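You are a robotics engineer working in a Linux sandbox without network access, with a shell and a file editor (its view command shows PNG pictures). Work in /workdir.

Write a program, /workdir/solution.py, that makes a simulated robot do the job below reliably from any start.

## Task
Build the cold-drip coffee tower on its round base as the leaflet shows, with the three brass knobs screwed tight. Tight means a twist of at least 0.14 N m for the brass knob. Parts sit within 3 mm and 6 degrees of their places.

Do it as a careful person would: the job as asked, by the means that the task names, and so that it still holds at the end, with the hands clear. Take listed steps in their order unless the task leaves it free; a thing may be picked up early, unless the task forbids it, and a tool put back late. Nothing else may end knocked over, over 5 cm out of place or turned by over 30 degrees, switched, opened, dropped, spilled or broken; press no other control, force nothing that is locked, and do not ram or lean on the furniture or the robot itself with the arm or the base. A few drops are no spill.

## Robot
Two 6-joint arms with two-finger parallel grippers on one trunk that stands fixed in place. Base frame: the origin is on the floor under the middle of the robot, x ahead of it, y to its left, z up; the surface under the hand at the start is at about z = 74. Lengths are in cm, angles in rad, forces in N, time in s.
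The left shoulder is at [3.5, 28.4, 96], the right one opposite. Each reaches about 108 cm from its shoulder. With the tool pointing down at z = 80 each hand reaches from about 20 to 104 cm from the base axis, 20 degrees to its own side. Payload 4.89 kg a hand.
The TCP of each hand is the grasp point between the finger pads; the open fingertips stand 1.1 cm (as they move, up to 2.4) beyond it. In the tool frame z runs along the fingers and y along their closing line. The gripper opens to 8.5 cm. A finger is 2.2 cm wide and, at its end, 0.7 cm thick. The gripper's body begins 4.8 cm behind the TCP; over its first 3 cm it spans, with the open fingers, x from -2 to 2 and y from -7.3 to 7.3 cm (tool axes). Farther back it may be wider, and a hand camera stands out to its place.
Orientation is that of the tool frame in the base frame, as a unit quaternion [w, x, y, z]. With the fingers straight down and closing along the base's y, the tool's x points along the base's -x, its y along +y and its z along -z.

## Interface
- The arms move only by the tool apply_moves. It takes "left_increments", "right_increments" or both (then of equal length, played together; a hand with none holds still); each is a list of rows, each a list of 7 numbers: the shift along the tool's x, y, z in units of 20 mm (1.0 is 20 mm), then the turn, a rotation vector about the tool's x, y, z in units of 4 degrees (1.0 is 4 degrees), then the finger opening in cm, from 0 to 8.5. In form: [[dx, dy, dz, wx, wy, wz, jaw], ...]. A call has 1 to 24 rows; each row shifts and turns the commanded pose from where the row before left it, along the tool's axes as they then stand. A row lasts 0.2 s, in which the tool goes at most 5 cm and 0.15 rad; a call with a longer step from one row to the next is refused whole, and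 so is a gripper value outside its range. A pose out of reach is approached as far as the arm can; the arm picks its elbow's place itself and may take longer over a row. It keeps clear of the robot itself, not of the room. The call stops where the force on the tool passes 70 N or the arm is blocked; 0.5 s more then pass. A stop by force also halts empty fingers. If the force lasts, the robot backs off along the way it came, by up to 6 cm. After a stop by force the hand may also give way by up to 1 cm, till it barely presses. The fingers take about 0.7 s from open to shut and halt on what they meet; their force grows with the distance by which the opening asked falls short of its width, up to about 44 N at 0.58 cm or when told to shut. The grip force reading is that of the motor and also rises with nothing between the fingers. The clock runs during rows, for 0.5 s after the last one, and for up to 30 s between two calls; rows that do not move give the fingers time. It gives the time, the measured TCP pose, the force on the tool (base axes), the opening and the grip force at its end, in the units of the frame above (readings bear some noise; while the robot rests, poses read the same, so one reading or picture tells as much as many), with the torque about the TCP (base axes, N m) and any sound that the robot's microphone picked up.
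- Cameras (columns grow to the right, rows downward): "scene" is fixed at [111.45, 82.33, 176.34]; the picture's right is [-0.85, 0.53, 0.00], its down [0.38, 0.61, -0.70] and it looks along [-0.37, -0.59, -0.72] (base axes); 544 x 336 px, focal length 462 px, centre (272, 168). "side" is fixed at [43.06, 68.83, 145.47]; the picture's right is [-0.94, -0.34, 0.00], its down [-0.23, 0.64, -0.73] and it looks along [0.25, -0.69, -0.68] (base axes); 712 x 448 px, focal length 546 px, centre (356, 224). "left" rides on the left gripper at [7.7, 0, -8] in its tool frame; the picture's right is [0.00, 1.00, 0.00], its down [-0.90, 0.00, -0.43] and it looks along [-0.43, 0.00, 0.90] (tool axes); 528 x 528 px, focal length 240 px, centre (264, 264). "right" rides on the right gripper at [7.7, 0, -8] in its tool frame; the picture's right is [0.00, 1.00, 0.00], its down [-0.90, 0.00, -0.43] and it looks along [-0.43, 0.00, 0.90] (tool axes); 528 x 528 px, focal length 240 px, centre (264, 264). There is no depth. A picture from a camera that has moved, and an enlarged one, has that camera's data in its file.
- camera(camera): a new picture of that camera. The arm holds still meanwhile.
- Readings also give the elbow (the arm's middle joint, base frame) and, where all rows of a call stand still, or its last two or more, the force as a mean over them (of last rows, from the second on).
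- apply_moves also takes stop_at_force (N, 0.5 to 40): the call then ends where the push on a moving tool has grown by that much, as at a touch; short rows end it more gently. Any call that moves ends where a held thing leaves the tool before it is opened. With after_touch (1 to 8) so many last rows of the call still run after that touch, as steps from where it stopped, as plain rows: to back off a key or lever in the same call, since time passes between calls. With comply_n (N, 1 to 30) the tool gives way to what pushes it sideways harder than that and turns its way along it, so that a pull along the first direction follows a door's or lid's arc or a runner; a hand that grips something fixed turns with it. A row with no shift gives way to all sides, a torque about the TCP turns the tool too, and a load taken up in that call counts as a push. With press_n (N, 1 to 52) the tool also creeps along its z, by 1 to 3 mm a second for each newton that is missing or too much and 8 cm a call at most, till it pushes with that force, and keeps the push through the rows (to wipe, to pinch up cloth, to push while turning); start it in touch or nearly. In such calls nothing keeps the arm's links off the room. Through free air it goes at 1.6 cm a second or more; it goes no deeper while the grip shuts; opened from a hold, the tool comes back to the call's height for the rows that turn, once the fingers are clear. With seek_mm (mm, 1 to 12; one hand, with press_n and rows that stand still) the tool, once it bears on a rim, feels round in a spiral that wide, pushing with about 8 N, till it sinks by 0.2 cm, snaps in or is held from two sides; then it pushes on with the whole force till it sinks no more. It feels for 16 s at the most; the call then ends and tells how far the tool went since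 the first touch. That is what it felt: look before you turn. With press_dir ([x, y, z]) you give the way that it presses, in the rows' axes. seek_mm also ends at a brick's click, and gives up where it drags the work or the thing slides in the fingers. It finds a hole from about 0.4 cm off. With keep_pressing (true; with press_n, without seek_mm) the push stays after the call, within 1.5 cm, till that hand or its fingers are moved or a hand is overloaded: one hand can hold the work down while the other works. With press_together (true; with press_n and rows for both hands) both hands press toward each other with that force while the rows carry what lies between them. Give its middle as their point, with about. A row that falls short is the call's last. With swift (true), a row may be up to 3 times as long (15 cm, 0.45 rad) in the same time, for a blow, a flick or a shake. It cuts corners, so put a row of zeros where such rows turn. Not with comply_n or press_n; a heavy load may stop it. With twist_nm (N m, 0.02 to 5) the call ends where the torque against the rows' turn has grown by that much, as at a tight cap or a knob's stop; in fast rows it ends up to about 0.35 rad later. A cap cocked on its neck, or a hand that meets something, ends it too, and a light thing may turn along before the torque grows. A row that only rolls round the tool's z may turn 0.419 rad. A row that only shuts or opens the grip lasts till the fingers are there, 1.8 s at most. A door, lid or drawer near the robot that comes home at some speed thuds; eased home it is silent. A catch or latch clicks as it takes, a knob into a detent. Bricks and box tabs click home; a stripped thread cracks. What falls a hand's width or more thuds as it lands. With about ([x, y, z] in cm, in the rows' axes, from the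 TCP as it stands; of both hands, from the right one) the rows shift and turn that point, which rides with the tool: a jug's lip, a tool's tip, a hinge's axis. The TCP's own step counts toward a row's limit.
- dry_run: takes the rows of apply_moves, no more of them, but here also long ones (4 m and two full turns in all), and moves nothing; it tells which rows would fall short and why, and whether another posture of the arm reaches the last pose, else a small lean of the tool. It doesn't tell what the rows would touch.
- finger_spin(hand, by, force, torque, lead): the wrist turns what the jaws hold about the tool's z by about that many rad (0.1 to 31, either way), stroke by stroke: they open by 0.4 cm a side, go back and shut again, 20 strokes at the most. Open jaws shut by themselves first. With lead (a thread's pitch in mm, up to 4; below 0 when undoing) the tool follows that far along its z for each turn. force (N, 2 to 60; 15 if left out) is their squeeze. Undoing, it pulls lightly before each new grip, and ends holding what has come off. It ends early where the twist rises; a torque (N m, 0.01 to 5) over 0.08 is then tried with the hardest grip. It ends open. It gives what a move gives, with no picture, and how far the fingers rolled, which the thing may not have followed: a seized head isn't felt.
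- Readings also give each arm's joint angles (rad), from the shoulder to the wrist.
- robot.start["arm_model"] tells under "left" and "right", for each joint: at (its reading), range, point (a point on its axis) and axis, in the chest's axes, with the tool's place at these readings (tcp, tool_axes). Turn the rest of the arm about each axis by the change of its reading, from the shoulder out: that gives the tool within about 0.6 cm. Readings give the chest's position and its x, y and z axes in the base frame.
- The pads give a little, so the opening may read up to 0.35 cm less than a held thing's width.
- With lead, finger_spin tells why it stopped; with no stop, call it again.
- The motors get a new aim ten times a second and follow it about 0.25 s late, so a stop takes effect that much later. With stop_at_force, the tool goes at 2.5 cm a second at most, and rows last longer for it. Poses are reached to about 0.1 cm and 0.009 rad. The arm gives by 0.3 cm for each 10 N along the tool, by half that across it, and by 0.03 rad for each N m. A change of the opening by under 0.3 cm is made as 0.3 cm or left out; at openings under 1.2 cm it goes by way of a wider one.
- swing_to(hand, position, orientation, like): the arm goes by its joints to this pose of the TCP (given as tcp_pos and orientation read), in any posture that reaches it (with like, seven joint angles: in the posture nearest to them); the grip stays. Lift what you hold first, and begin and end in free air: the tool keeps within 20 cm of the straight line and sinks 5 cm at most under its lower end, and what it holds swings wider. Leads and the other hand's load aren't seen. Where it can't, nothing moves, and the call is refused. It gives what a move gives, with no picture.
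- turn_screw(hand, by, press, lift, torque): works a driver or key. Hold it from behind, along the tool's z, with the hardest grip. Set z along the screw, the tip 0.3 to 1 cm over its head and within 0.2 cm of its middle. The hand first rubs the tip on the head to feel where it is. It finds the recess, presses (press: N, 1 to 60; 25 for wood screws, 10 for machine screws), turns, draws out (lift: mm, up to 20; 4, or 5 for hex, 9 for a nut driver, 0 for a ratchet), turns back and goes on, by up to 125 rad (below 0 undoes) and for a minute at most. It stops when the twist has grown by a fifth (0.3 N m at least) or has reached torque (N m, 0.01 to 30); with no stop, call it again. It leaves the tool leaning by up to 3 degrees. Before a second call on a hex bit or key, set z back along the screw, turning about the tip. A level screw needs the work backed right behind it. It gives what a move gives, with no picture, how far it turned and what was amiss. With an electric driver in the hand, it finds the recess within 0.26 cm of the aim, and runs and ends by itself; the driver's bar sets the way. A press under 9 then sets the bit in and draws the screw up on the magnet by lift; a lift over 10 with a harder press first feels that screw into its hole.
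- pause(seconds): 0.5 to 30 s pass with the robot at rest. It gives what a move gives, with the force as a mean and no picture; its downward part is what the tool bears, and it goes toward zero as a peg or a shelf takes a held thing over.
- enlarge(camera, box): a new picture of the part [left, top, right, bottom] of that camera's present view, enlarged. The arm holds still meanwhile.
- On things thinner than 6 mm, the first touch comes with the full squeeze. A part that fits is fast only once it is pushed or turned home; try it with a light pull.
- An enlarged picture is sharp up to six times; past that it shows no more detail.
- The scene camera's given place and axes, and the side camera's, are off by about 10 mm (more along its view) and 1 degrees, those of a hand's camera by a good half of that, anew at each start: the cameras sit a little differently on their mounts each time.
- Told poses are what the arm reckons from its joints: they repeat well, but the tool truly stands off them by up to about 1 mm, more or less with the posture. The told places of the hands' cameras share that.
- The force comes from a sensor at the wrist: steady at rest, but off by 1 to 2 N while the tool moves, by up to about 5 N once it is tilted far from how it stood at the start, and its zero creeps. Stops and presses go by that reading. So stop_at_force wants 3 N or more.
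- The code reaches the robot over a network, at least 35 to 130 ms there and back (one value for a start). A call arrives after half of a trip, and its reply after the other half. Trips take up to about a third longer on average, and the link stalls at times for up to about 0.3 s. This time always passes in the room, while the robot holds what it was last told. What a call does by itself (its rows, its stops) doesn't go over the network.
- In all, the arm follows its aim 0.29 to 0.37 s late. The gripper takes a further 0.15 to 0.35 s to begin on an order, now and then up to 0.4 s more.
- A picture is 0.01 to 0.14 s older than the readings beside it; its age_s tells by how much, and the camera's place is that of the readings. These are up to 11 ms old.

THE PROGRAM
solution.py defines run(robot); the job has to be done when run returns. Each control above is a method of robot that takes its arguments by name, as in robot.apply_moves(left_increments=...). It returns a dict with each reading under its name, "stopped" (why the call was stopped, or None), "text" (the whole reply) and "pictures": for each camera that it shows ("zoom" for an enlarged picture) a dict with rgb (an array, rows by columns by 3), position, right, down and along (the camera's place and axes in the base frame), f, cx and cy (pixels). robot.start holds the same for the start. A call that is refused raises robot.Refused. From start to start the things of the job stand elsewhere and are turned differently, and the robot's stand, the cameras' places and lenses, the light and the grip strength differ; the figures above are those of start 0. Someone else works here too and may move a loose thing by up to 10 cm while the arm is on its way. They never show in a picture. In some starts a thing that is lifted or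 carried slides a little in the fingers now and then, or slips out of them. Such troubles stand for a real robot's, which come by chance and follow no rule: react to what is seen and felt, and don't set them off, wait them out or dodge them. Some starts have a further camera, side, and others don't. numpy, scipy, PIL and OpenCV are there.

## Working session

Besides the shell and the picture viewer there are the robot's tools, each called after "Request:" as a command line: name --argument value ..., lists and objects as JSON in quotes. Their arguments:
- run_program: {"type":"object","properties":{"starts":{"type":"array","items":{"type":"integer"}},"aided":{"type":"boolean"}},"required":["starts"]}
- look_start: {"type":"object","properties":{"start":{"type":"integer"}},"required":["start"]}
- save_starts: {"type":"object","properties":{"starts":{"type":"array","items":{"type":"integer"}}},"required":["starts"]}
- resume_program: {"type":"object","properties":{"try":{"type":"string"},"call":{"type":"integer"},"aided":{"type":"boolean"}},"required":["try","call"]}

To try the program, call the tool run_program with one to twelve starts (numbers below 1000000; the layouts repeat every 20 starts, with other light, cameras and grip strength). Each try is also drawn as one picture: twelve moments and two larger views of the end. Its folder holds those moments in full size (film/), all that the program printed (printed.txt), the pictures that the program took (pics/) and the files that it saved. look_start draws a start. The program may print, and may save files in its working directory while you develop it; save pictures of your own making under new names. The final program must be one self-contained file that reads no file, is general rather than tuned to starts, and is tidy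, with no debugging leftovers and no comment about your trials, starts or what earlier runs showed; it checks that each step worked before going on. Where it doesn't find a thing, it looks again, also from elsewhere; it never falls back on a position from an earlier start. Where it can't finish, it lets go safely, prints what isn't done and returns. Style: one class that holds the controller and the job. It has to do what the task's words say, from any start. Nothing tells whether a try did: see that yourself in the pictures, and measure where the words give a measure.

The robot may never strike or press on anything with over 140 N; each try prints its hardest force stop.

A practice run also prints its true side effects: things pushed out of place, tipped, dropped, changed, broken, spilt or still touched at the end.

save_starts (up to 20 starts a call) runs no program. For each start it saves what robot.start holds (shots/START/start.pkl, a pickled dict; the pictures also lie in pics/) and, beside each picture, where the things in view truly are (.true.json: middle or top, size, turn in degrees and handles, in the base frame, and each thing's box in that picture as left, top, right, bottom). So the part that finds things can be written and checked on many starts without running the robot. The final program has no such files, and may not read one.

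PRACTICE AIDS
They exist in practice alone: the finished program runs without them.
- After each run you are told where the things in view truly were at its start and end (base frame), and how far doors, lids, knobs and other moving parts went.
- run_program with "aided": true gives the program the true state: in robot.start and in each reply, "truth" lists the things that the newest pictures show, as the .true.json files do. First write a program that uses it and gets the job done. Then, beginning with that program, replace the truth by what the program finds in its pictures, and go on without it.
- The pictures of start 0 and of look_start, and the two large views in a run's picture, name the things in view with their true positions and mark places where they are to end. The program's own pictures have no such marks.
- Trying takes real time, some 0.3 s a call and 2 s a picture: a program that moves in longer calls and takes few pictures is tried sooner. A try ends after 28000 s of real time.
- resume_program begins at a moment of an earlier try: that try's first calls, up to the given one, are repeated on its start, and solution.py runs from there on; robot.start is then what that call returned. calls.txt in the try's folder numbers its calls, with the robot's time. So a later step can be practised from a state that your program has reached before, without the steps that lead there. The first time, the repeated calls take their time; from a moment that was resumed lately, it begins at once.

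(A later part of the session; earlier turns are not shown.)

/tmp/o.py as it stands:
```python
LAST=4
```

```bash
cd /workdir && ls && wc -l src/* && cat build.sh dev.py res.py sm.sh
```

```text
__pycache__
build.sh
dev.py
dv.py
e1.py
e2.py
e3.py
e4.py
e5.py
j1.py
j2.py
lg.py
lib0.py
meas.py
mk.sh
mont.py
off.py
pics
prof.py
refine.py
res.py
runs
shots
sm.sh
solution.py
src
start0
t1.py
t2.py
t3.py
t_all.py
t_ba.py
t_cal.py
t_det.py
t_m2.py
t_ortho.py
t_v.py
tools_m.py
v
   89 src/10_head.py
  115 src/20_shapes.py
  437 src/30_vision.py
  199 src/40_hand.py
  655 src/50_builder.py
 1495 total
#!/bin/bash
cd /workdir; cat src/[0-9]*.py "$@" > solution.py; python3 -m py_compile solution.py && echo built


# ================= development only
import pickle, time, traceback, base64, zlib
np.set_printoptions(precision=2, suppress=True, linewidth=200)
LOG = []; STATES = {}
_print = print
LASTSAID = ['']
def print(*a):
    if str(a[0]).startswith(('Looking', 'Stopped', 'Not built', 'The tower')): LASTSAID[0] = a[0]
    with open('log.txt', 'a') as f: _print(*a, file=f)
class Spy:
    def __init__(s, robot):
        s.r, s.start, s.n, s.Refused = robot, robot.start, 0, robot.Refused
        if 'left_orientation' not in s.start: s.start = pickle.loads(zlib.decompress(base64.b64decode(STATE[1])))['reading']
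    def __getattr__(s, name):
        def f(**kw):
            t0 = time.time(); r = getattr(s.r, name)(**kw); s.n += 1; r['real'] = time.time() - t0
            h = kw.get('hand') or ('left' if 'left_increments' in kw else 'right')
            LOG.append(('call', s.n, name, kw, {k: v for k, v in r.items() if k != 'pictures'}))
            extra = [l for l in r['text'].split('\n') if not any(l.startswith(p) for p in ('t:', 'left_', 'right_', 'chest', 'left joints', 'right joints'))]
            if name not in ('enlarge', 'camera') and (r['stopped'] or extra or name != 'apply_moves' or 'press_n' in kw):
                print('   #%d %s %s z%.2f F%s gap%.2f %s %s' % (s.n, name[:6], {k: v for k, v in kw.items() if 'incr' not in k and k != 'press_dir'}, r[h + '_tcp_pos'][2], r[h + '_ft_force'], r[h + '_finger_gap'], (r['stopped'] or '')[:18], ' | '.join(e for e in extra if 'changed by as much' not in e)[:400]))
            return r
        return f
_fit = fit
def fit(views, form, pose, prior, *a, **k):
    out = _fit(views, form, pose, prior, *a, **k)
    if QUIET[0] == 0 and views:
        name = next((n for n in SHAPES if SHAPES[n] is form), '?')
        LOG.append(('fit', [dict((x, y) for x, y in vars(v).items() if x != 'image') for v in views], name, pose, out, prior, a, k.get('frame'), [(t.name, t.pose) for t in k.get('screens', ())]))
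        d = out[0] @ inverse(pose)
        print('      fit %s %s q%.2f d%s r%s' % (name, [v.n for v in views], out[1], (out[0][:3, 3] - pose[:3, 3]) * 10, np.degrees(turn_vector(d)).round(1)))
    return out
_fj = fit_jointly
def fit_jointly(own, side, unknowns, screens, *a):
    before = [u[0].pose for u in unknowns]; s0 = side.pose
    _fj(own, side, unknowns, screens, *a)
    for (p, prior, frame), b in zip(unknowns, before):
        LOG.append(('fit', [dict((x, y) for x, y in vars(v).items() if x != 'image') for v in (own, side)], p.name, b, (p.pose, p.trust), prior, a, frame, [(t.name, t.pose) for t in screens if t is not p]))
    p = unknowns[0][0]
    print('      joint %s [%d, %d] q%.2f d%s r%s' % (p.name, own.n, side.n, p.trust, (p.pose - before[0])[:3, 3] * 10, np.degrees(turn_vector(p.pose @ inverse(before[0]))).round(1)), ' '.join('%.2f' % u[0].trust for u in unknowns[1:]))
QUIET = [0]
def hush(name):
    f = getattr(TowerBuilder, name)
    def g(self, *a, **k):
        QUIET[0] += 1
        try: return f(self, *a, **k)
        finally: QUIET[0] -= 1
    setattr(TowerBuilder, name, g)
for _n in ('find_base', 'identify', 'measure', 'find_tower'): hush(_n)
class Dev(TowerBuilder):
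    def look(self, *a, **k):
        v = TowerBuilder.look(self, *a, **k); v.n = self.robot.n
        LOG.append(('view', dict((x, y) for x, y in vars(v).items() if x != 'image')))
        return v
    def identify(self, views, grid):
        before = list(self.loose); d = TowerBuilder.identify(self, views, grid)
        print('identify', [v.n for v in views], ' '.join('%s%s%.2f' % (p.name[:5], p.pose[:2, 3].round(1), p.trust) for p in self.loose if not any(p is q for q in before)), 'MISSING', self.missing(), [(p.name, p.pose[:2, 3].round(), round(p.trust, 2)) for p in d[:3]])
        return d
    def calibrate(self, hand, *a):
        b = TowerBuilder.calibrate(self, hand, *a); print('calib', hand, b.pose[:3, 3], '%.2f' % b.trust); return b
    def pick(self, p, *a):
        s = steering(p.hand, p.part.pose @ p.grip); e = steering(p.hand, p.goal @ p.grip)
        print('== %s #%d t%.0f %s grade %.1f pick %s lean %s yaw %.0f goal %s yaw %.0f' % (p.part.name, self.robot.n, self.reading['t'], p.hand, p.grade, s[:3].round(1), np.degrees(s[3:5]).round(), np.degrees(s[5]), p.goal[:3, 3].round(1), np.degrees(e[5])))
        TowerBuilder.pick(self, p, *a)
    def check(self, hand, part, step):
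        e = TowerBuilder.check(self, hand, part, step)
        print('   CHECK %s q%.2f mm%s lean %.1f' % (part.name, part.trust, e[:3, 3] * 10, np.degrees(lean_of(e)))); return e
    def take_stock(self):
        self.save(); print('STOCK at', self.robot.n, LASTSAID[0])
        for c in ('scene',): self.robot.camera(camera=c)
        if any(w in LASTSAID[0] for w in HALT):
            for c in ('left', 'right'): self.robot.camera(camera=c)
            raise SystemError('halt ' + LASTSAID[0])
        TowerBuilder.take_stock(self)
    def measure(self, hand, step, widely):
        p = self.held[hand]; before = p.in_tool
        TowerBuilder.measure(self, hand, step, widely)
        d = p.in_tool @ inverse(before); c = (tip_length(self.gap(hand)) - HOLDS[p.name].depth) * Z
        shift, r = (carry(d, c) - c) * 10, np.degrees(turn_vector(d))
        print('    %s hand %s q%.2f mm%s r%s' % ('SLID' if norm(shift) > 2.5 or norm(r) > 2 else '    ', p.name, p.trust, shift.round(1), r.round(1)))
    def find_tower(self):
        b = self.tower[0].pose; TowerBuilder.find_tower(self); print('tower moved', (self.tower[0].pose - b)[:3, 3])
    def save(self):
        STATES[self.robot.n] = pickle.dumps({k: slim(v) for k, v in vars(self).items() if k not in ('robot',) and k != 'reading'} | {'reading': {k: v for k, v in self.reading.items() if k != 'pictures'}})
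    def do(self, step):
        self.save()
        if len(self.tower) > LAST: raise SystemError('last')
        TowerBuilder.do(self, step)
    def feel_down(self, hand, *a):
        ok = TowerBuilder.feel_down(self, hand, *a)
        if self.held[hand] and self.held[hand].name == self.steps_left()[0].name: print('      over seat %.2f' % self.over_seat(hand, STEPS[len(self.tower) - 1]), 'CAUGHT ' + self.held[hand].name if not ok and self.over_seat(hand, STEPS[len(self.tower) - 1]) > STEPS[len(self.tower) - 1].home else '')
        return ok
    def set_jaw(self, hand, o):
        TowerBuilder.set_jaw(self, hand, o)
        if o == 0: print('      gap %.2f F%s' % (self.gap(hand), self.reading[hand + '_ft_force']))
    def let_go(self, hand, part):
        if self.held[hand] and part.name == self.steps_left()[0].name: print('      release over seat %.2f' % self.over_seat(hand, self.steps_left()[0]))
        TowerBuilder.let_go(self, hand, part)
def slim(v):
    if isinstance(v, dict): return {k: slim(x) for k, x in v.items()}
    if isinstance(v, np.ndarray) and v.size > 9999: return v.astype(bool)
    if isinstance(v, list): return [slim(x) for x in v]
    if isinstance(v, Record) and hasattr(v, 'form'): return Record(**{**vars(v), 'form': None})
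    return v
HALT = ('slipped',); STATE = None; LAST = 99
def RESUME(b): pass
def run(robot):
    b = Dev(Spy(robot)); t = time.time()
    try:
        if STATE:
            n, blob = STATE; b.robot.n = n; 
            vars(b).update(pickle.loads(zlib.decompress(base64.b64decode(blob))))
            b.lost = getattr(b, 'lost', []); b.clutter = None if b.clutter is None else b.clutter.astype(np.float32)
            for p in b.things() + b.lost + [p for p in b.held.values() if p]: p.form = SHAPES[p.name]
            RESUME(b)
        if STATE: b.find_base = lambda: None
        b.run()
    except SystemError as e: print('ended:', e); _print('ended:', e)
    except Exception: print(traceback.format_exc()); _print(traceback.format_exc()[-150:])
    print('calls', b.robot.n, 'real %.0f s' % (time.time() - t), 'cpu %.0f' % time.process_time())
    pickle.dump((LOG, STATES), open('log.pkl', 'wb'))
#!/usr/bin/env python3
import sys,pickle,zlib,base64,subprocess
run,n,last=sys.argv[1],int(sys.argv[2]),int(sys.argv[3])
L,S=pickle.load(open(f'runs/{run}/log.pkl','rb'))
open('/tmp/o.py','w').write('STATE = (%d, %r); LAST = %d\n'%(n,base64.b64encode(zlib.compress(S[n])).decode(),last)+(sys.argv[4] if len(sys.argv)>4 else '')+'\n')
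subprocess.run(['./build.sh','dev.py','/tmp/o.py'])
#!/bin/bash
# summary of a run's logs
for d in /workdir/runs/$1_start*; do echo "--- $(basename $d): $(grep -c CHECK $d/log.txt) checks; caught: $(grep -o 'CAUGHT.*' $d/log.txt | cut -c8- | uniq -c | tr -s ' \n' ' ')"; grep -a "^Looking\|^Stopped\|^Not built\|^The tower\|SLID\|Error\|^calls\|^ended" $d/log.txt | uniq | cut -c1-150 | head -${2:-12}; done
```

```bash
cd /workdir && cat src/10_head.py src/20_shapes.py
```

```text
"""Builds the cold-drip coffee tower in the order of its leaflet.

Lengths are in cm and angles in rad. A pose is a 4 x 4 matrix. A part's own frame has its
origin in the middle of its underside and its z along its axis.
"""
from itertools import product
from types import SimpleNamespace as Record

import cv2
import numpy as np
from scipy.spatial.distance import cdist
from scipy.spatial.transform import Rotation

X, Y, Z = np.eye(3)
HANDS = ("left", "right")
OTHER = {"left": "right", "right": "left"}


def without(things, *parts):
    return [thing for thing in things if not any(thing is part for part in parts)]


# ---------------------------------------------------------------- poses

def turn(vector):
    return Rotation.from_rotvec(vector).as_matrix()


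def turn_vector(matrix):
    return Rotation.from_matrix(matrix[:3, :3]).as_rotvec()


def pose_of(place=(0, 0, 0), axes=np.eye(3)):
    pose = np.eye(4)
    pose[:3, :3], pose[:3, 3] = axes, place
    return pose


def upright(place, yaw=0.0):
    return pose_of(place, turn(Z * yaw))


def shifted(pose, shift):
    return pose_of(pose[:3, 3] + shift, pose[:3, :3])


def inverse(pose):
    return pose_of(-pose[:3, 3] @ pose[:3, :3], pose[:3, :3].T)


def carry(pose, points):
    return np.asarray(points, float) @ pose[:3, :3].T + pose[:3, 3]


def norm(vectors):
    return np.linalg.norm(vectors, axis=-1)


def unit(vectors):
    return vectors / np.maximum(norm(vectors), 1e-9)[..., None]


def wrap(angle, period=2 * np.pi):
    return (angle + period / 2) % period - period / 2


def bearing(vector):
    return np.arctan2(vector[1], vector[0])


def radial(angles):
    angles = np.asarray(angles, float)
    return np.stack([np.cos(angles), np.sin(angles), 0 * angles], -1)


def yaw_of(pose):
    return bearing(pose[:3, 0])


def lean_of(pose):
    return np.arccos(np.clip(pose[2, 2], -1, 1))


def through(points, places, weights=None):
    """The upright pose that takes points as near as can be to places."""
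    points, places = np.asarray(points, float), np.asarray(places, float)
    start, end = np.average(points, 0, weights), np.average(places, 0, weights)
    spokes = ((places - end) @ (1, 1j, 0)) * ((points - start) @ (1, -1j, 0))
    return upright(end, np.angle(np.average(spokes, 0, weights))) @ pose_of(-start)

# ---------------------------------------------------------------- the parts

SOCKET_RADIUS = 6.2     # of the circle on which the square sockets lie
SOCKET_HALF = 0.64
EDGE_STEP = 0.2         # between the points that sample an edge


def circle_edge(radius, z):
    angles = np.linspace(0, 2 * np.pi, int(np.clip(2 * np.pi * radius / EDGE_STEP, 16, 120)), False)
    return np.hstack([radius * radial(angles) + z * Z, radial(angles + np.pi / 2)])


def straight_edge(start, end):
    count = int(np.clip(norm(end - start) / EDGE_STEP, 3, 30))
    points = start + np.linspace(0, 1, count + 2)[1:-1, None] * (end - start)
    return np.hstack([points, np.tile(unit(end - start), (count, 1))])


def square_corners(half, middle, yaw=0.0):
    return middle + half * np.sqrt(2) * radial(yaw + np.pi / 4 + np.arange(4) * np.pi / 2)


def square_edge(half, middle, yaw=0.0):
    corners = square_corners(half, middle, yaw)
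    return np.vstack([straight_edge(corners[i - 1], corners[i]) for i in range(4)])


def socket_angles(count):
    return np.arange(count) * 2 * np.pi / count


def shape(rounds=(), squares=(), bores=(), cones=(), sockets=0, dome=0.0, glass=False, tint=(0, 0, 0)):
    """A part made of round and square pieces and bores, each (radius or half width, from z, to z).

    A cone also has its radius at the top. tint is how the part differs from the table in brightness,
    redness and yellowness.
    """
    flanks = [(*piece, piece[0]) for piece in rounds] + list(cones)
    height = max(piece[2] for piece in (*flanks, *squares))
    circles = {circle for low, bottom, top, high in flanks for circle in ((low, bottom), (high, top))}
    edges = [circle_edge(*circle) for circle in sorted(circles)] + [circle_edge(r, top) for r, _, top in bores]
    for half, bottom, top in squares:
        edges += [square_edge(half, bottom * Z), square_edge(half, top * Z)]
        edges += [straight_edge(c + bottom * Z, c + top * Z) for c in square_corners(half, 0 * Z)]
    edges += [square_edge(SOCKET_HALF, SOCKET_RADIUS * radial(a) + height * Z, a) for a in socket_angles(sockets)]
    radius = max([piece[0] for piece in rounds] + [piece[0] * np.sqrt(2) for piece in squares])
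    return Record(rounds=rounds, squares=squares, bores=bores, flanks=flanks, sockets=sockets, dome=dome,
                  glass=glass, edges=np.vstack(edges), height=height + dome, radius=radius, tint=np.array(tint))


WOOD, GLASS, BRASS = (-0.6, 0.45, 0.05), (-0.05, -0.17, -0.2), (-0.3, 0.06, 0.55)
SHAPES = {
    "base": shape([(8.8, 0, 2.4)], bores=[(2.97, 2.0, 2.4)], sockets=3, tint=WOOD),
    "coaster": shape([(2.91, 0, 1.2)], tint=(0.0, 0.1, 0.08)),
    "carafe": shape([(2.89, 0, 7.3)], bores=[(2.58, 0.4, 7.3)], glass=True, tint=GLASS),
    "funnel": shape([(2.5, 0, 0.8), (2.86, 0.8, 1.85)], tint=(-0.8, -0.25, -0.5)),
    "long post": shape(squares=[(0.6, 0, 1.1), (0.97, 1.1, 13.62), (0.6, 13.62, 14.6)], tint=WOOD),
    "middle shelf": shape([(7.97, 0, 1.38)], bores=[(2.37, 0, 1.38)], sockets=6, tint=WOOD),
    "brew cylinder": shape([(2.29, 0, 8.5), (2.9, 3.55, 4.1)], bores=[(1.99, 0.4, 8.5)], glass=True, tint=GLASS),
    "basket": shape([(1.9, 0.2, 5.6), (2.5, 5.6, 6.7)], bores=[(1.85, 5.4, 6.7)], tint=(0.2, -0.28, -0.55)),
    "shower disk": shape([(1.74, 0, 0.75), (2.5, 0.75, 1.58)], tint=(0.5, -0.2, -0.38)),
    "short post": shape([(0.3, 11.6, 13.05)], [(0.6, 0, 1.1), (0.97, 1.1, 10.6), (0.6, 10.6, 11.55)], tint=WOOD),
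    "top shelf": shape([(7.97, 0, 1.38)], bores=[(2.37, 0, 1.38)], sockets=3, tint=WOOD),
    "knob": shape([(1.03, 0, 1.28)], dome=1.03, tint=BRASS),
    "flask": shape([(2.29, 0, 2.15), (2.89, 2.15, 10.0)], bores=[(2.57, 2.4, 10.0), (0.44, 0.4, 3.97)],
                   cones=[(0.89, 0.4, 3.92, 0.89)], glass=True, tint=GLASS),
    "valve stem": shape([(0.39, 0.6, 10.8), (0.59, 10.8, 12.7)], cones=[(0.1, 0, 0.6, 0.39), (0.59, 12.7, 13.2, 0.42)],
                        tint=BRASS),
    "flask lid": shape([(2.49, 0, 0.8), (2.87, 0.8, 1.85)], bores=[(0.69, 0, 1.85)], tint=WOOD),
    "rack": shape(squares=[(6.3, 0, 3.0)]),
}
RACK = [(name, (u, v, 1.9)) for name, v in (("long post", -3), ("short post", 3)) for u in (-6, 0, 6)]
RACK.append(("valve stem", (10.2, 0, 0.7)))


def depth_in(form, points):
    """How deep points, in the part's frame, lie inside it; negative outside."""
    z, round_r, square_r = points[..., 2], norm(points[..., :2]), np.abs(points[..., :2]).max(-1)
    depth = np.full(z.shape, -np.inf)
    for pieces, r in ((form.rounds, round_r), (form.squares, square_r)):
        for size, bottom, top in pieces:
            depth = np.maximum(depth, np.minimum(size - r, np.minimum(z - bottom, top - z)))
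    if form.dome:
        depth = np.maximum(depth, form.dome - norm(points - (form.height - form.dome) * Z))
    for size, bottom, _ in form.bores:
        depth = np.minimum(depth, np.maximum(round_r - size, bottom - z if bottom else -np.inf))
    return depth


def outline(form, eye):
    """The edges (points and directions) that an eye sees of a part, all in the part's frame."""
    edges = [form.edges]
    for low, bottom, top, high in form.flanks:
        if norm(eye[:2]) > 1.1 * low:
            for side in radial(bearing(eye) + np.array([-1, 1]) * np.arccos(low / norm(eye[:2]))):
                edges.append(straight_edge(low * side + bottom * Z, high * side + top * Z))
    if form.dome:
        middle = (form.height - form.dome) * Z
        sight = unit(eye - middle)
        across = unit(np.cross(Z, sight))
        axes = np.array([across, np.cross(sight, across), sight])
        arc = circle_edge(form.dome, 0)
        arc = arc[arc[:, 1] > 0]
        edges.append(np.hstack([arc[:, :3] @ axes + middle, arc[:, 3:] @ axes]))
    edges = np.vstack(edges)
    if not form.glass:
        edges = edges[depth_in(form, sight_lines(edges[:, :3], eye)).max(1) < 0.01]
    return edges[:, :3], edges[:, 3:]


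def sight_lines(points, eye):
    distances = np.concatenate([np.geomspace(0.06, 3, 16), np.arange(3.8, 24, 0.8)])
    return points[:, None] + np.minimum(distances, norm(eye - points)[:, None])[..., None] * unit(eye - points)[:, None]
```

```bash
cd /workdir && cat src/30_vision.py
```

```text
# ---------------------------------------------------------------- seeing

CAMERA_PLACE = np.array([7.7, 0.0, -8.0])   # in the tool's frame
CAMERA_PITCH = 0.445                        # between its line of sight and the tool's z
CAMERA = pose_of(CAMERA_PLACE, turn(-Y * CAMERA_PITCH) @ turn(Z * np.pi / 2))
PICTURE_SIZE, FOCAL_LENGTH = 528, 240
ARM_TO_ARM = (0.15,) * 3 + (0.005,) * 3     # how far the two arms' reckonings may disagree
COLOUR_WEIGHTS = (1.0, 1.4, 1.4)
FAINT = 0.08                                # the step in a picture that counts as half an edge


def colour_planes(rgb):
    """Brightness, redness and yellowness, on log scales so that shade leaves the last two alone."""
    r, g, b = np.moveaxis(np.log(cv2.GaussianBlur(rgb.astype(np.float32), (0, 0), 0.8) + 12), -1, 0)
    return np.dstack([(r + g + b) / 3, r - g, g - b])


def project(view, points):
    local = carry(inverse(view.pose), points)
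    return view.middle + view.f * local[..., :2] / np.maximum(local[..., 2:], 1e-3)


def sample(view, points, image=None):
    """The colours at which a view shows points, and which of them lie in the picture."""
    pixels = (project(view, points) - 0.5).astype(np.float32)
    colours = cv2.remap(view.image if image is None else image, pixels.reshape(len(pixels), -1, 2), None,
                        cv2.INTER_LINEAR, borderMode=cv2.BORDER_REPLICATE)
    return colours.reshape(*pixels.shape[:-1], -1), ((pixels > 1) & (pixels < PICTURE_SIZE - 2)).all(-1)


def edge_field(colours):
    """The edges in a picture: their strength times the cosine and the sine of twice their direction."""
    dx, dy = (cv2.Sobel(colours, -1, *order, scale=0.25) * np.float32(COLOUR_WEIGHTS) for order in ((1, 0), (0, 1)))
    xx, yy, xy = (dx * dx).sum(2), (dy * dy).sum(2), (dx * dy).sum(2)
    return np.dstack([xx - yy, 2 * xy]) / (xx + yy + np.float32(FAINT ** 2))[..., None]


def behind_fingers(view, points):
    """Which points the camera's own gripper hides."""
    to_tool = inverse(view.tool)
    eye, local = carry(to_tool, view.pose[:3, 3]), carry(to_tool, points)
    hidden = np.zeros(local.shape[:-1], bool)
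    for x in (2.0, 1.2, 0.4, -0.4, -1.2):
        share = (eye[0] - x) / np.maximum(eye[0] - local[..., 0], 1e-6)
        y, z = (np.abs(eye[1] + share * (local[..., 1] - eye[1])), eye[2] + share * (local[..., 2] - eye[2]))
        tip = tip_length(view.gap)
        pad = (x < 1.5) & (z < tip + 0.1) & (y > view.gap / 2 - 0.05) & (y < view.gap / 2 + 1.6)
        links = (z < tip - 3.2) & ((y > view.gap / 2 - 0.1 + 0.7 * np.minimum(z - tip + 4.5, 0)) | (z < -4.3))
        hidden |= (share < 1) & (pad | links)
    return hidden


def behind_other_arm(view, points):
    middles, radii = view.other_arm
    sights, middles = points - view.pose[:3, 3], middles[0] - view.pose[:3, 3]
    along = np.minimum(unit(sights) @ middles.T, norm(sights)[:, None])
    aside = norm(middles) ** 2 - 2 * along * (unit(sights) @ middles.T) + along ** 2
    return ((aside < (1.15 * radii) ** 2) & (along > 0)).any(1)


def seen_edges(view, form, pose, screens=()):
    """The edge points of a part that a view shows, with their directions along and across the edge."""
    eye = view.pose[:3, 3]
    points, along = outline(form, carry(inverse(pose), eye))
    points, along = carry(pose, points), along @ pose[:3, :3].T
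    across = np.cross(unit(points - eye), along)
    keep = (norm(across) > 0.2) & ~behind_fingers(view, points) & ~behind_other_arm(view, points)
    for screen in screens:
        if norm(screen.pose[:3, 3] - pose[:3, 3]) < 30:
            lines = carry(inverse(screen.pose), sight_lines(points[keep], eye))
            within_glass = screen.form.glass & (norm(lines[:, 0, :2]) < screen.form.radius)
            keep[keep] = within_glass | (depth_in(screen.form, lines).max(1) < 0.03)
    return points[keep], along[keep], unit(across[keep])


def find_edges(view, points, along, across, reach):
    """For each model point, the offset of the best edge across it within reach, and its strength (0 to 1)."""
    pixel = norm(points - view.pose[:3, 3]).mean() / view.f
    reach = max(reach, 1.5 * pixel)
    step = max(0.6 * pixel, reach / 16)
    count = int(np.ceil(reach / step))
    offsets = np.arange(-count - 3, count + 4) * step
    line = points[:, None] + offsets[:, None] * across[:, None]
    colours, inside = zip(*(sample(view, line + s * along[:, None]) for s in (-0.07, 0.0, 0.07)))
    profile = np.mean(colours, 0) * COLOUR_WEIGHTS
    steps = norm(profile[:, 4:] - profile[:, :-4])
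    before, here, after = steps[:, :-2], steps[:, 1:-1], steps[:, 2:]
    strength = here ** 2 / (here ** 2 + FAINT ** 2) * ((here >= before) & (here > after))
    merit = np.sqrt(here) * strength * np.exp(-2 * (offsets[3:-3] / reach) ** 2)
    best = (np.arange(len(points)), merit.argmax(1))
    fine = 0.5 * (after - before)[best] / np.maximum((2 * here - before - after)[best], 1e-6)
    return offsets[3:-3][best[1]] + step * np.clip(fine, -0.5, 0.5), strength[best] * inside[1].all(1), inside[1].all(1)


def edge_equations(view, form, pose, reach, screens=()):
    """One view's evidence on a part's pose: edge points, directions across, offsets and weights."""
    points, along, across = seen_edges(view, form, pose, screens)
    if len(points):
        offset, strength, inside = find_edges(view, points, along, across, reach)
        return points[inside], across[inside], offset[inside], strength[inside]
    return points, across, np.zeros(0), np.zeros(0)


def robust_step(rows, offsets, weights, scale, prior, drift):
    """Least squares that discounts outliers; drift is how far the unknowns have left their priors."""
    step = np.zeros(rows.shape[1])
    stiffness = 1 / np.square(prior)
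    for width in (2.0, 1.2, 0.8, 0.8):
        w = weights / (1 + ((offsets - rows @ step) / (width * scale)) ** 2) ** 2 / (9 * scale ** 2)
        step = np.linalg.solve((rows.T * w) @ rows + np.diag(stiffness), (rows.T * w) @ offsets - stiffness * drift)
    return step


def nudged(pose, step, frame):
    """A pose after a shift and a turn, both given in the axes and about the origin of a frame."""
    pose = frame @ pose_of(step[:3], turn(step[3:6])) @ inverse(frame) @ pose
    return pose_of(pose[:3, 3], turn(turn_vector(pose)))


def motion_rows(points, across, frame):
    """How far edge points move across their edges for a small shift and turn in a frame."""
    return np.hstack([across @ frame[:3, :3], np.cross(points - frame[:3, 3], across) @ frame[:3, :3]])


def fit(views, form, pose, prior, reaches=(0.6, 0.4, 0.25, 0.15, 0.1, 0.1), frame=None, screens=()):
    """Fits a part's pose to the edges in views; returns it with the share of its edges that were found.

    prior holds how far it may be off in shift and turn, along the axes of frame.
    """
    drift, quality = np.zeros(6), 0.0
    for reach in reaches if views else ():
        about = pose_of(carry(pose, form.height / 2 * Z)) if frame is None else frame
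        found = [edge_equations(view, form, pose, reach, screens) for view in views]
        points, across, offsets, weights = (np.concatenate(column) for column in zip(*found))
        if len(points) < 12:
            return pose, 0.0
        rows = motion_rows(points, across, about)
        step = robust_step(rows, offsets, weights, 0.4 * reach, np.asarray(prior), drift)
        pose, drift = nudged(pose, step, about), drift + step
        quality = np.mean(weights * (np.abs(offsets - rows @ step) < 0.07))
    return pose, quality


def fit_jointly(own, side, unknowns, screens, reaches=(0.4, 0.3, 0.2, 0.15, 0.1)):
    """Fits parts to two views at once, and with them how far the side view's arm is off from the other.

    Each unknown is a part, a prior and the frame of that prior. The parts' poses and trusts are updated.
    """
    parts, priors, frames = zip(*unknowns)
    priors, frames = np.concatenate([*priors, ARM_TO_ARM]), [*frames, pose_of(own.tool[:3, 3])]
    drift = np.zeros(len(priors))
    for reach in reaches:
        found = []
        for (index, part), view in product(enumerate(parts), (own, side)):
            points, across, offsets, weights = edge_equations(view, part.form, part.pose, reach, without(screens, part))
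            rows = np.zeros((len(points), len(frames), 6))
            rows[:, index] = motion_rows(points, across, frames[index])
            rows[:, -1] = -motion_rows(points, across, frames[-1]) * (view is side)
            found.append((rows.reshape(-1, len(priors)), offsets, weights, np.full(len(points), index)))
        rows, offsets, weights, owners = (np.concatenate(column) for column in zip(*found))
        step = robust_step(rows, offsets, weights, 0.4 * reach, priors, drift)
        for thing, frame, nudge in zip([*parts, side], frames, step.reshape(-1, 6)):
            thing.pose = nudged(thing.pose, nudge, frame)
        drift += step
    matched = weights * (np.abs(offsets - rows @ step) < 0.07)
    for index, part in enumerate(parts):
        part.trust = matched[owners == index].sum() / max(np.sum(owners == index), 12)


def slid_poses(views, part, pads, screens, count):
    """The poses to which a part has most likely slid and swung between the pads of a gripper."""
    slides = np.array([(x, 0, z) for x, z in product(np.arange(-1.5, 1.51, 0.1), repeat=2)]) @ pads[:3, :3].T
    swings = np.arange(-0.4, 0.4, 0.12 / max(part.form.height, 2 * part.form.radius))
    moves = [pads @ pose_of(axes=turn(Y * swing)) @ inverse(pads) for swing in swings]
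    scores = np.zeros((len(moves), len(slides)))
    for view in views:
        points, along, _ = seen_edges(view, part.form, part.pose, screens)
        points, along = points[::len(points) // 120 + 1], along[::len(points) // 120 + 1]
        field = cv2.GaussianBlur(edge_field(view.image), (0, 0), 0.05 * view.f / norm((pads - view.pose)[:3, 3]))
        for score, move in zip(scores, moves if len(points) else ()):
            swung = carry(move, points)
            run = project(view, swung + 0.01 * along @ move[:3, :3].T) - project(view, swung)
            angles = 2 * np.arctan2(run[:, 0], -run[:, 1])
            edges, inside = sample(view, swung + slides[:, None], field)
            score += np.mean(inside * (edges[..., 0] * np.cos(angles) + edges[..., 1] * np.sin(angles)), 1)
    poses, probe = [], part.form.edges[::len(part.form.edges) // 12, :3]
    for index in np.argsort(-scores, axis=None)[:3000]:
        pose = shifted(moves[index // len(slides)] @ part.pose, slides[index % len(slides)])
        if len(poses) < count and all(norm(carry(pose, probe) - carry(other, probe)).max() > 0.45 for other in poses):
            poses.append(pose)
    return poses


# ---------------------------------------------------------------- finding

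TABLE = 74.0
CELL = 0.25
ON_TABLE = (1, 1, 1e-3, 1e-4, 1e-4, 1e-4)       # priors for fit
TURNED_ON_TABLE = (1, 1, 1e-3, 1e-4, 1e-4, 0.2)
PROPPED = (1, 1, 1, 0.15, 0.15, 0.2)


def table_tint(views):
    """The colour of the table top in a camera's views: that of most of their tan pixels."""
    pixels = np.vstack([view.image[::4, ::4].reshape(-1, 3) for view in views])
    return np.median(pixels[(pixels[:, 2] > 0.22) & (pixels[:, 1] < 0.45)], 0)


def level_grid(middle, half_sizes):
    xs, ys = (np.arange(m - h, m + h, CELL) for m, h in zip(middle, half_sizes))
    return np.dstack(np.broadcast_arrays(xs[:, None], ys[None], 0.0))


def plan_view(view, grid, z):
    """A view redrawn on a level plane, less the table's colour, and where it shows that plane."""
    colours, inside = sample(view, grid + z * Z)
    inside[inside] = ~behind_fingers(view, grid[inside] + z * Z)
    return colours - view.table.astype(np.float32), inside.astype(np.float32)


def ring_kernel(inner, outer):
    size = int(outer / CELL) + 2
    a, b = np.mgrid[-size:size + 1, -size:size + 1] * CELL
    r = np.hypot(a, b)
    kernel = np.clip((outer - r) / CELL + 0.5, 0, 1) * np.clip((r - inner) / CELL + 0.5 + (inner <= 0), 0, 1)
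    return (kernel / kernel.sum()).astype(np.float32), np.arctan2(a, b)


def ring_mean(image, inner, outer):
    return cv2.filter2D(image, -1, ring_kernel(inner, outer)[0], borderType=cv2.BORDER_CONSTANT)


def roundness(colours, inside, radius, slack):
    """How well the edges of a plan view follow a circle about each of its cells."""
    kernel, angle = ring_kernel(radius - slack, radius + slack)
    return sum(cv2.filter2D(field * inside, -1, (kernel * wave).astype(np.float32), borderType=cv2.BORDER_CONSTANT)
               for field, wave in zip(cv2.split(edge_field(colours)), (np.cos(2 * angle), np.sin(2 * angle))))


def face_of(form):
    """The ring (inner radius, outer radius, z) on which a standing part shows its own colour."""
    if form.glass:
        return 1.0, 0.8 * form.rounds[0][0], form.height / 2
    if form.dome:
        return 0.0, 0.8 * form.radius, form.height - form.dome
    return max([bore[0] + 0.1 for bore in form.bores], default=0.0), form.radius - 0.15, form.height


def likeness(form, colour):
    """How much a colour, taken relative to the table's, is that of a part (0 to 1)."""
    size = norm(form.tint[1:])
    along = colour[..., 1:] @ form.tint[1:] / size
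    aside = colour[..., 1:] @ np.array([-form.tint[2], form.tint[1]]) / size
    miss = ((colour[..., 0] - form.tint[0]) / 0.6) ** 2 + ((along - size) / (0.03 + 0.45 * size)) ** 2
    return np.exp(-0.5 * (miss + (aside / (0.05 + 0.25 * size)) ** 2))


def peaks(score, grid, count, apart):
    score, places = score.copy(), []
    for _ in range(count):
        cell = np.unravel_index(score.argmax(), score.shape)
        if score[cell] <= 0.02:
            break
        places.append(grid[cell])
        score[norm(grid - grid[cell]) < apart] = 0
    return places


def likely_places(views, form, grid, foot, count):
    """Where a round part may stand with its foot at a height, the likeliest place first."""
    inner, outer, face_z = face_of(form)
    radius, _, rim_z = max(form.rounds, key=lambda piece: piece[2])
    total, seen = 0.0, 0.0
    for view in views:
        colours, inside = plan_view(view, grid, foot + rim_z)
        if inside.any():
            edge = roundness(colours, inside, radius, 0.12 + 0.03 * radius)
            share = ring_mean(inside, 0, radius + 0.3)
            if face_z != rim_z:
                colours, inside = plan_view(view, grid, foot + face_z)
            tint = ring_mean(colours * inside[..., None], inner, outer) / (ring_mean(inside, inner, outer)[..., None] + 1e-3)
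            total = total + share ** 2 * np.maximum(edge, 0) * (0.15 + likeness(form, tint))
            seen = seen + share ** 3
    return peaks(total / (seen + 0.4), grid, count, min(form.radius, 3.0)) if np.ndim(total) else []


def showing(views, form, pose):
    """The views that show most of a part."""
    points = carry(pose, form.edges[::7, :3])
    return [v for v in views if np.mean(sample(v, points[None])[1] & ~behind_fingers(v, points)) > 0.7]


def colour_match(views, form, pose):
    inner, outer, z = face_of(form)
    points = carry(pose, np.linspace(inner, outer, 6)[1:-1, None, None] * radial(socket_angles(24)) + z * Z)
    matches = []
    for view in views:
        colours, inside = sample(view, points)
        inside &= ~behind_fingers(view, points)
        if inside.any():
            matches.append(likeness(form, np.median(colours[inside], 0) - view.table))
    return np.mean(matches) if matches else 0.0


def socket_yaw(views, form, pose):
    """The yaw at which the sockets of the base or a shelf fall on dark spots, and how dark the palest is."""
    angles = socket_angles(180)
    radii = SOCKET_RADIUS + np.linspace(-0.35, 0.35, 5)
    points = carry(pose, radii[:, None, None] * radial(angles) + form.height * Z)
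    dark = []
    for view in views:
        colours, inside = sample(view, points)
        bright = colours[..., 0].mean(0)
        around = np.minimum(np.roll(bright, 6), np.roll(bright, -6))
        dark.append(np.where(inside.all(0), around - bright, np.nan))
    dark = np.nansum(dark, 0) / np.maximum(np.isfinite(dark).sum(0), 1)
    dark = np.mean([np.roll(dark, k) for k in (-1, 0, 1)], 0).reshape(form.sockets, -1)
    best = np.minimum(dark, 0.5).mean(0).argmax()
    return angles[best], np.sort(dark[:, best])[form.sockets // 3]


def examine(views, name, pose):
    """Fits a part to where it roughly lies on the table; returns its pose and the trust in that (0 to 1)."""
    form = SHAPES[name]
    views = showing(views, form, pose)
    if not views:
        return pose, 0.0
    if not form.sockets:
        pose, quality = fit(views, form, pose, ON_TABLE, (0.4, 0.25, 0.15, 0.1))
        return pose, quality * np.sqrt(colour_match(views, form, pose))
    plain = shape(form.rounds, bores=form.bores)
    prior = (1, 1, 0.6, 1e-3, 1e-3, 0.2) if name == "base" else PROPPED
    leans = [0 * Z] if name == "base" else [0 * Z, *(0.15 * radial(socket_angles(3)))]
    pose, quality = max((fit(views, plain, pose @ pose_of(3 * norm(lean) * Z, turn(lean)), prior, (1, 0.8, 0.6, 0.4, 0.3))
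                         for lean in leans), key=lambda result: result[1])
    for _ in range(2):
        pose = pose @ upright(0 * Z, socket_yaw(views, form, pose)[0])
        pose, quality = fit(views, form, pose, prior, (0.6, 0.4, 0.25, 0.15, 0.1))
    six_holes = socket_yaw(views, SHAPES["middle shelf"], pose @ upright((form.height - 1.38) * Z))[1] > 0.15
    return pose, quality * (1.0 if six_holes == (form.sockets == 6) else 0.4)


def sightings_of(views, name, grid, table, count):
    """The places in a grid where a round part may be, as (trust, pose), the best first."""
    foot = table + (1.2 if "shelf" in name else 0.0)
    found = [examine(views, name, upright(place + foot * Z))[::-1]
             for place in likely_places(views, SHAPES[name], grid, foot, count)]
    return sorted(found, key=lambda sighting: -sighting[0])


def fit_mount(views, rough):
    """Finds how a hand's camera sits on its mount from views all round the base, whose pose is roughly known.

    Returns the mount, the base's pose and the share of its edges that they explain.
    """
    form, mount, drift, sighted = SHAPES["base"], np.eye(4), np.zeros(12), []
    base = upright([*rough[:2, 3], TABLE], yaw_of(rough))
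    for view in views:
        for trust, pose in sightings_of([view], "base", level_grid(rough[:2, 3], (13, 13)), rough[2, 3], 1):
            if trust > 0.55:
                pose = upright(pose[:3, 3], yaw_of(base) + wrap(yaw_of(pose) - yaw_of(base), 2 * np.pi / 3))
                sighted.append((view, inverse(view.pose) @ pose))
    if len(sighted) < 4:
        return mount, base, 0.0
    prior = np.array([2, 2, 0.08, 1e-3, 1e-3, 0.2] + [0.7] * 3 + [0.015] * 3)
    for stage, reach in enumerate((1.5, 0.6, 0.3, 0.2, 0.15, 0.1, 0.1, 0.1)):
        rows, offsets, weights = [], [], []
        for view, sighting in sighted:
            view.pose = view.told @ mount
            pose = view.pose @ sighting if stage < 3 else base
            points, across, offset, weight = edge_equations(view, form, pose, 0.1 if stage < 3 else reach)
            axes, arm = view.pose[:3, :3], points - view.pose[:3, 3]
            rows.append(np.hstack([across, np.cross(points - base[:3, 3], across),
                                   -across @ axes, -np.cross(arm, across) @ axes]))
            offsets.append(offset + np.sum(across * (points - carry(base @ inverse(pose), points)), 1))
            weights.append(weight)
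        rows, offsets, weights = np.vstack(rows), np.concatenate(offsets), np.concatenate(weights)
        step = robust_step(rows, offsets, weights, 0.4 * reach, prior, drift)
        base, mount = nudged(base, step, pose_of(base[:3, 3])), mount @ pose_of(step[6:9], turn(step[9:]))
        drift += step
    return mount, base, np.mean(weights * (np.abs(offsets - rows @ step) < 0.07))


def part_at(name, pose, trust=1.0):
    return Record(name=name, form=SHAPES[name], pose=pose, trust=trust)


def rack_pose(views, grid):
    """Where the rack stands, but for a half turn: where all views show wood at each of its six posts."""
    hull, seen = 1.0, 0
    for view in views:
        plans = [plan_view(view, grid, TABLE + z) for z in (4.5, 7.5, 10.5)]
        wood = np.min([np.clip(c[..., 1] / 0.2, 0, 1) * np.clip(-c[..., 0] / 0.2, 0, 1) for c, _ in plans], 0)
        inside = np.min([inside for _, inside in plans], 0)
        hull, seen = np.minimum(hull, np.where(inside > 0, ring_mean(wood, 0, 0.8), 1)), seen + inside
    hull = np.sqrt(np.maximum(hull * (seen >= 2), 0)).astype(np.float32)
    posts = [place for name, place in RACK if "post" in name]
    gaps = [(u, v, 0) for u in (-3, 3) for v in (-3, 0, 3)]
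    best = (0.0, np.eye(4))
    for yaw in np.linspace(0, np.pi, 45, False):
        kernel = np.zeros((61, 61), np.float32)
        for places, weight in ((posts, 1), (gaps, -1)):
            kernel[tuple(np.round(carry(upright(0 * Z, yaw), places)[:, :2].T / CELL).astype(int) + 30)] = weight
        score = cv2.filter2D(hull, -1, kernel, borderType=cv2.BORDER_CONSTANT)
        if score.max() > best[0]:
            best = (score.max(), upright(grid[np.unravel_index(score.argmax(), score.shape)] + TABLE * Z, yaw))
    return best[1]


def rack_parts(views, grid):
    """The rack, and the posts and the stem in it, the right way round."""
    rough, choices = rack_pose(views, grid), []
    for rack in (rough, rough @ upright(0 * Z, np.pi)):
        for reaches in ((0.9, 0.6, 0.35, 0.2), (0.5, 0.3, 0.2)):
            blocks = [part_at("rack", rack @ pose_of(u * X)) for u in (-3.0, 6.0)]
            posts = [part_at(name, rack @ pose_of(place)) for name, place in RACK[:6]]
            for post in posts:
                others = [other for other in blocks + posts if other is not post]
                post.pose, post.trust = fit(showing(views, post.form, post.pose), post.form, post.pose,
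                                            TURNED_ON_TABLE, reaches, screens=others)
            rack = through([place for _, place in RACK[:6]], [post.pose[:3, 3] for post in posts],
                           [post.trust ** 3 + 1e-6 for post in posts])
        parts = [part_at(name, rack @ pose_of(place), np.mean([post.trust for post in posts])) for name, place in RACK]
        choices.append((parts[0].trust, blocks, parts))
    return max(choices, key=lambda choice: choice[0])[1:]


def clutter_map(views, grid):
    """Which cells of a grid are anything but bare table."""
    odd, seen = 0.0, 0.0
    for view in views:
        colours, inside = plan_view(view, grid, TABLE)
        fine, coarse = (cv2.GaussianBlur(colours[..., 0], (0, 0), width) for width in (1.0, 3.0))
        odd = odd + inside * ((norm(colours[..., 1:]) > 0.16) | (np.abs(fine - coarse) > 0.09) | (coarse < -0.8))
        seen = seen + inside
    return (odd >= 0.6 * seen).astype(np.float32)
```

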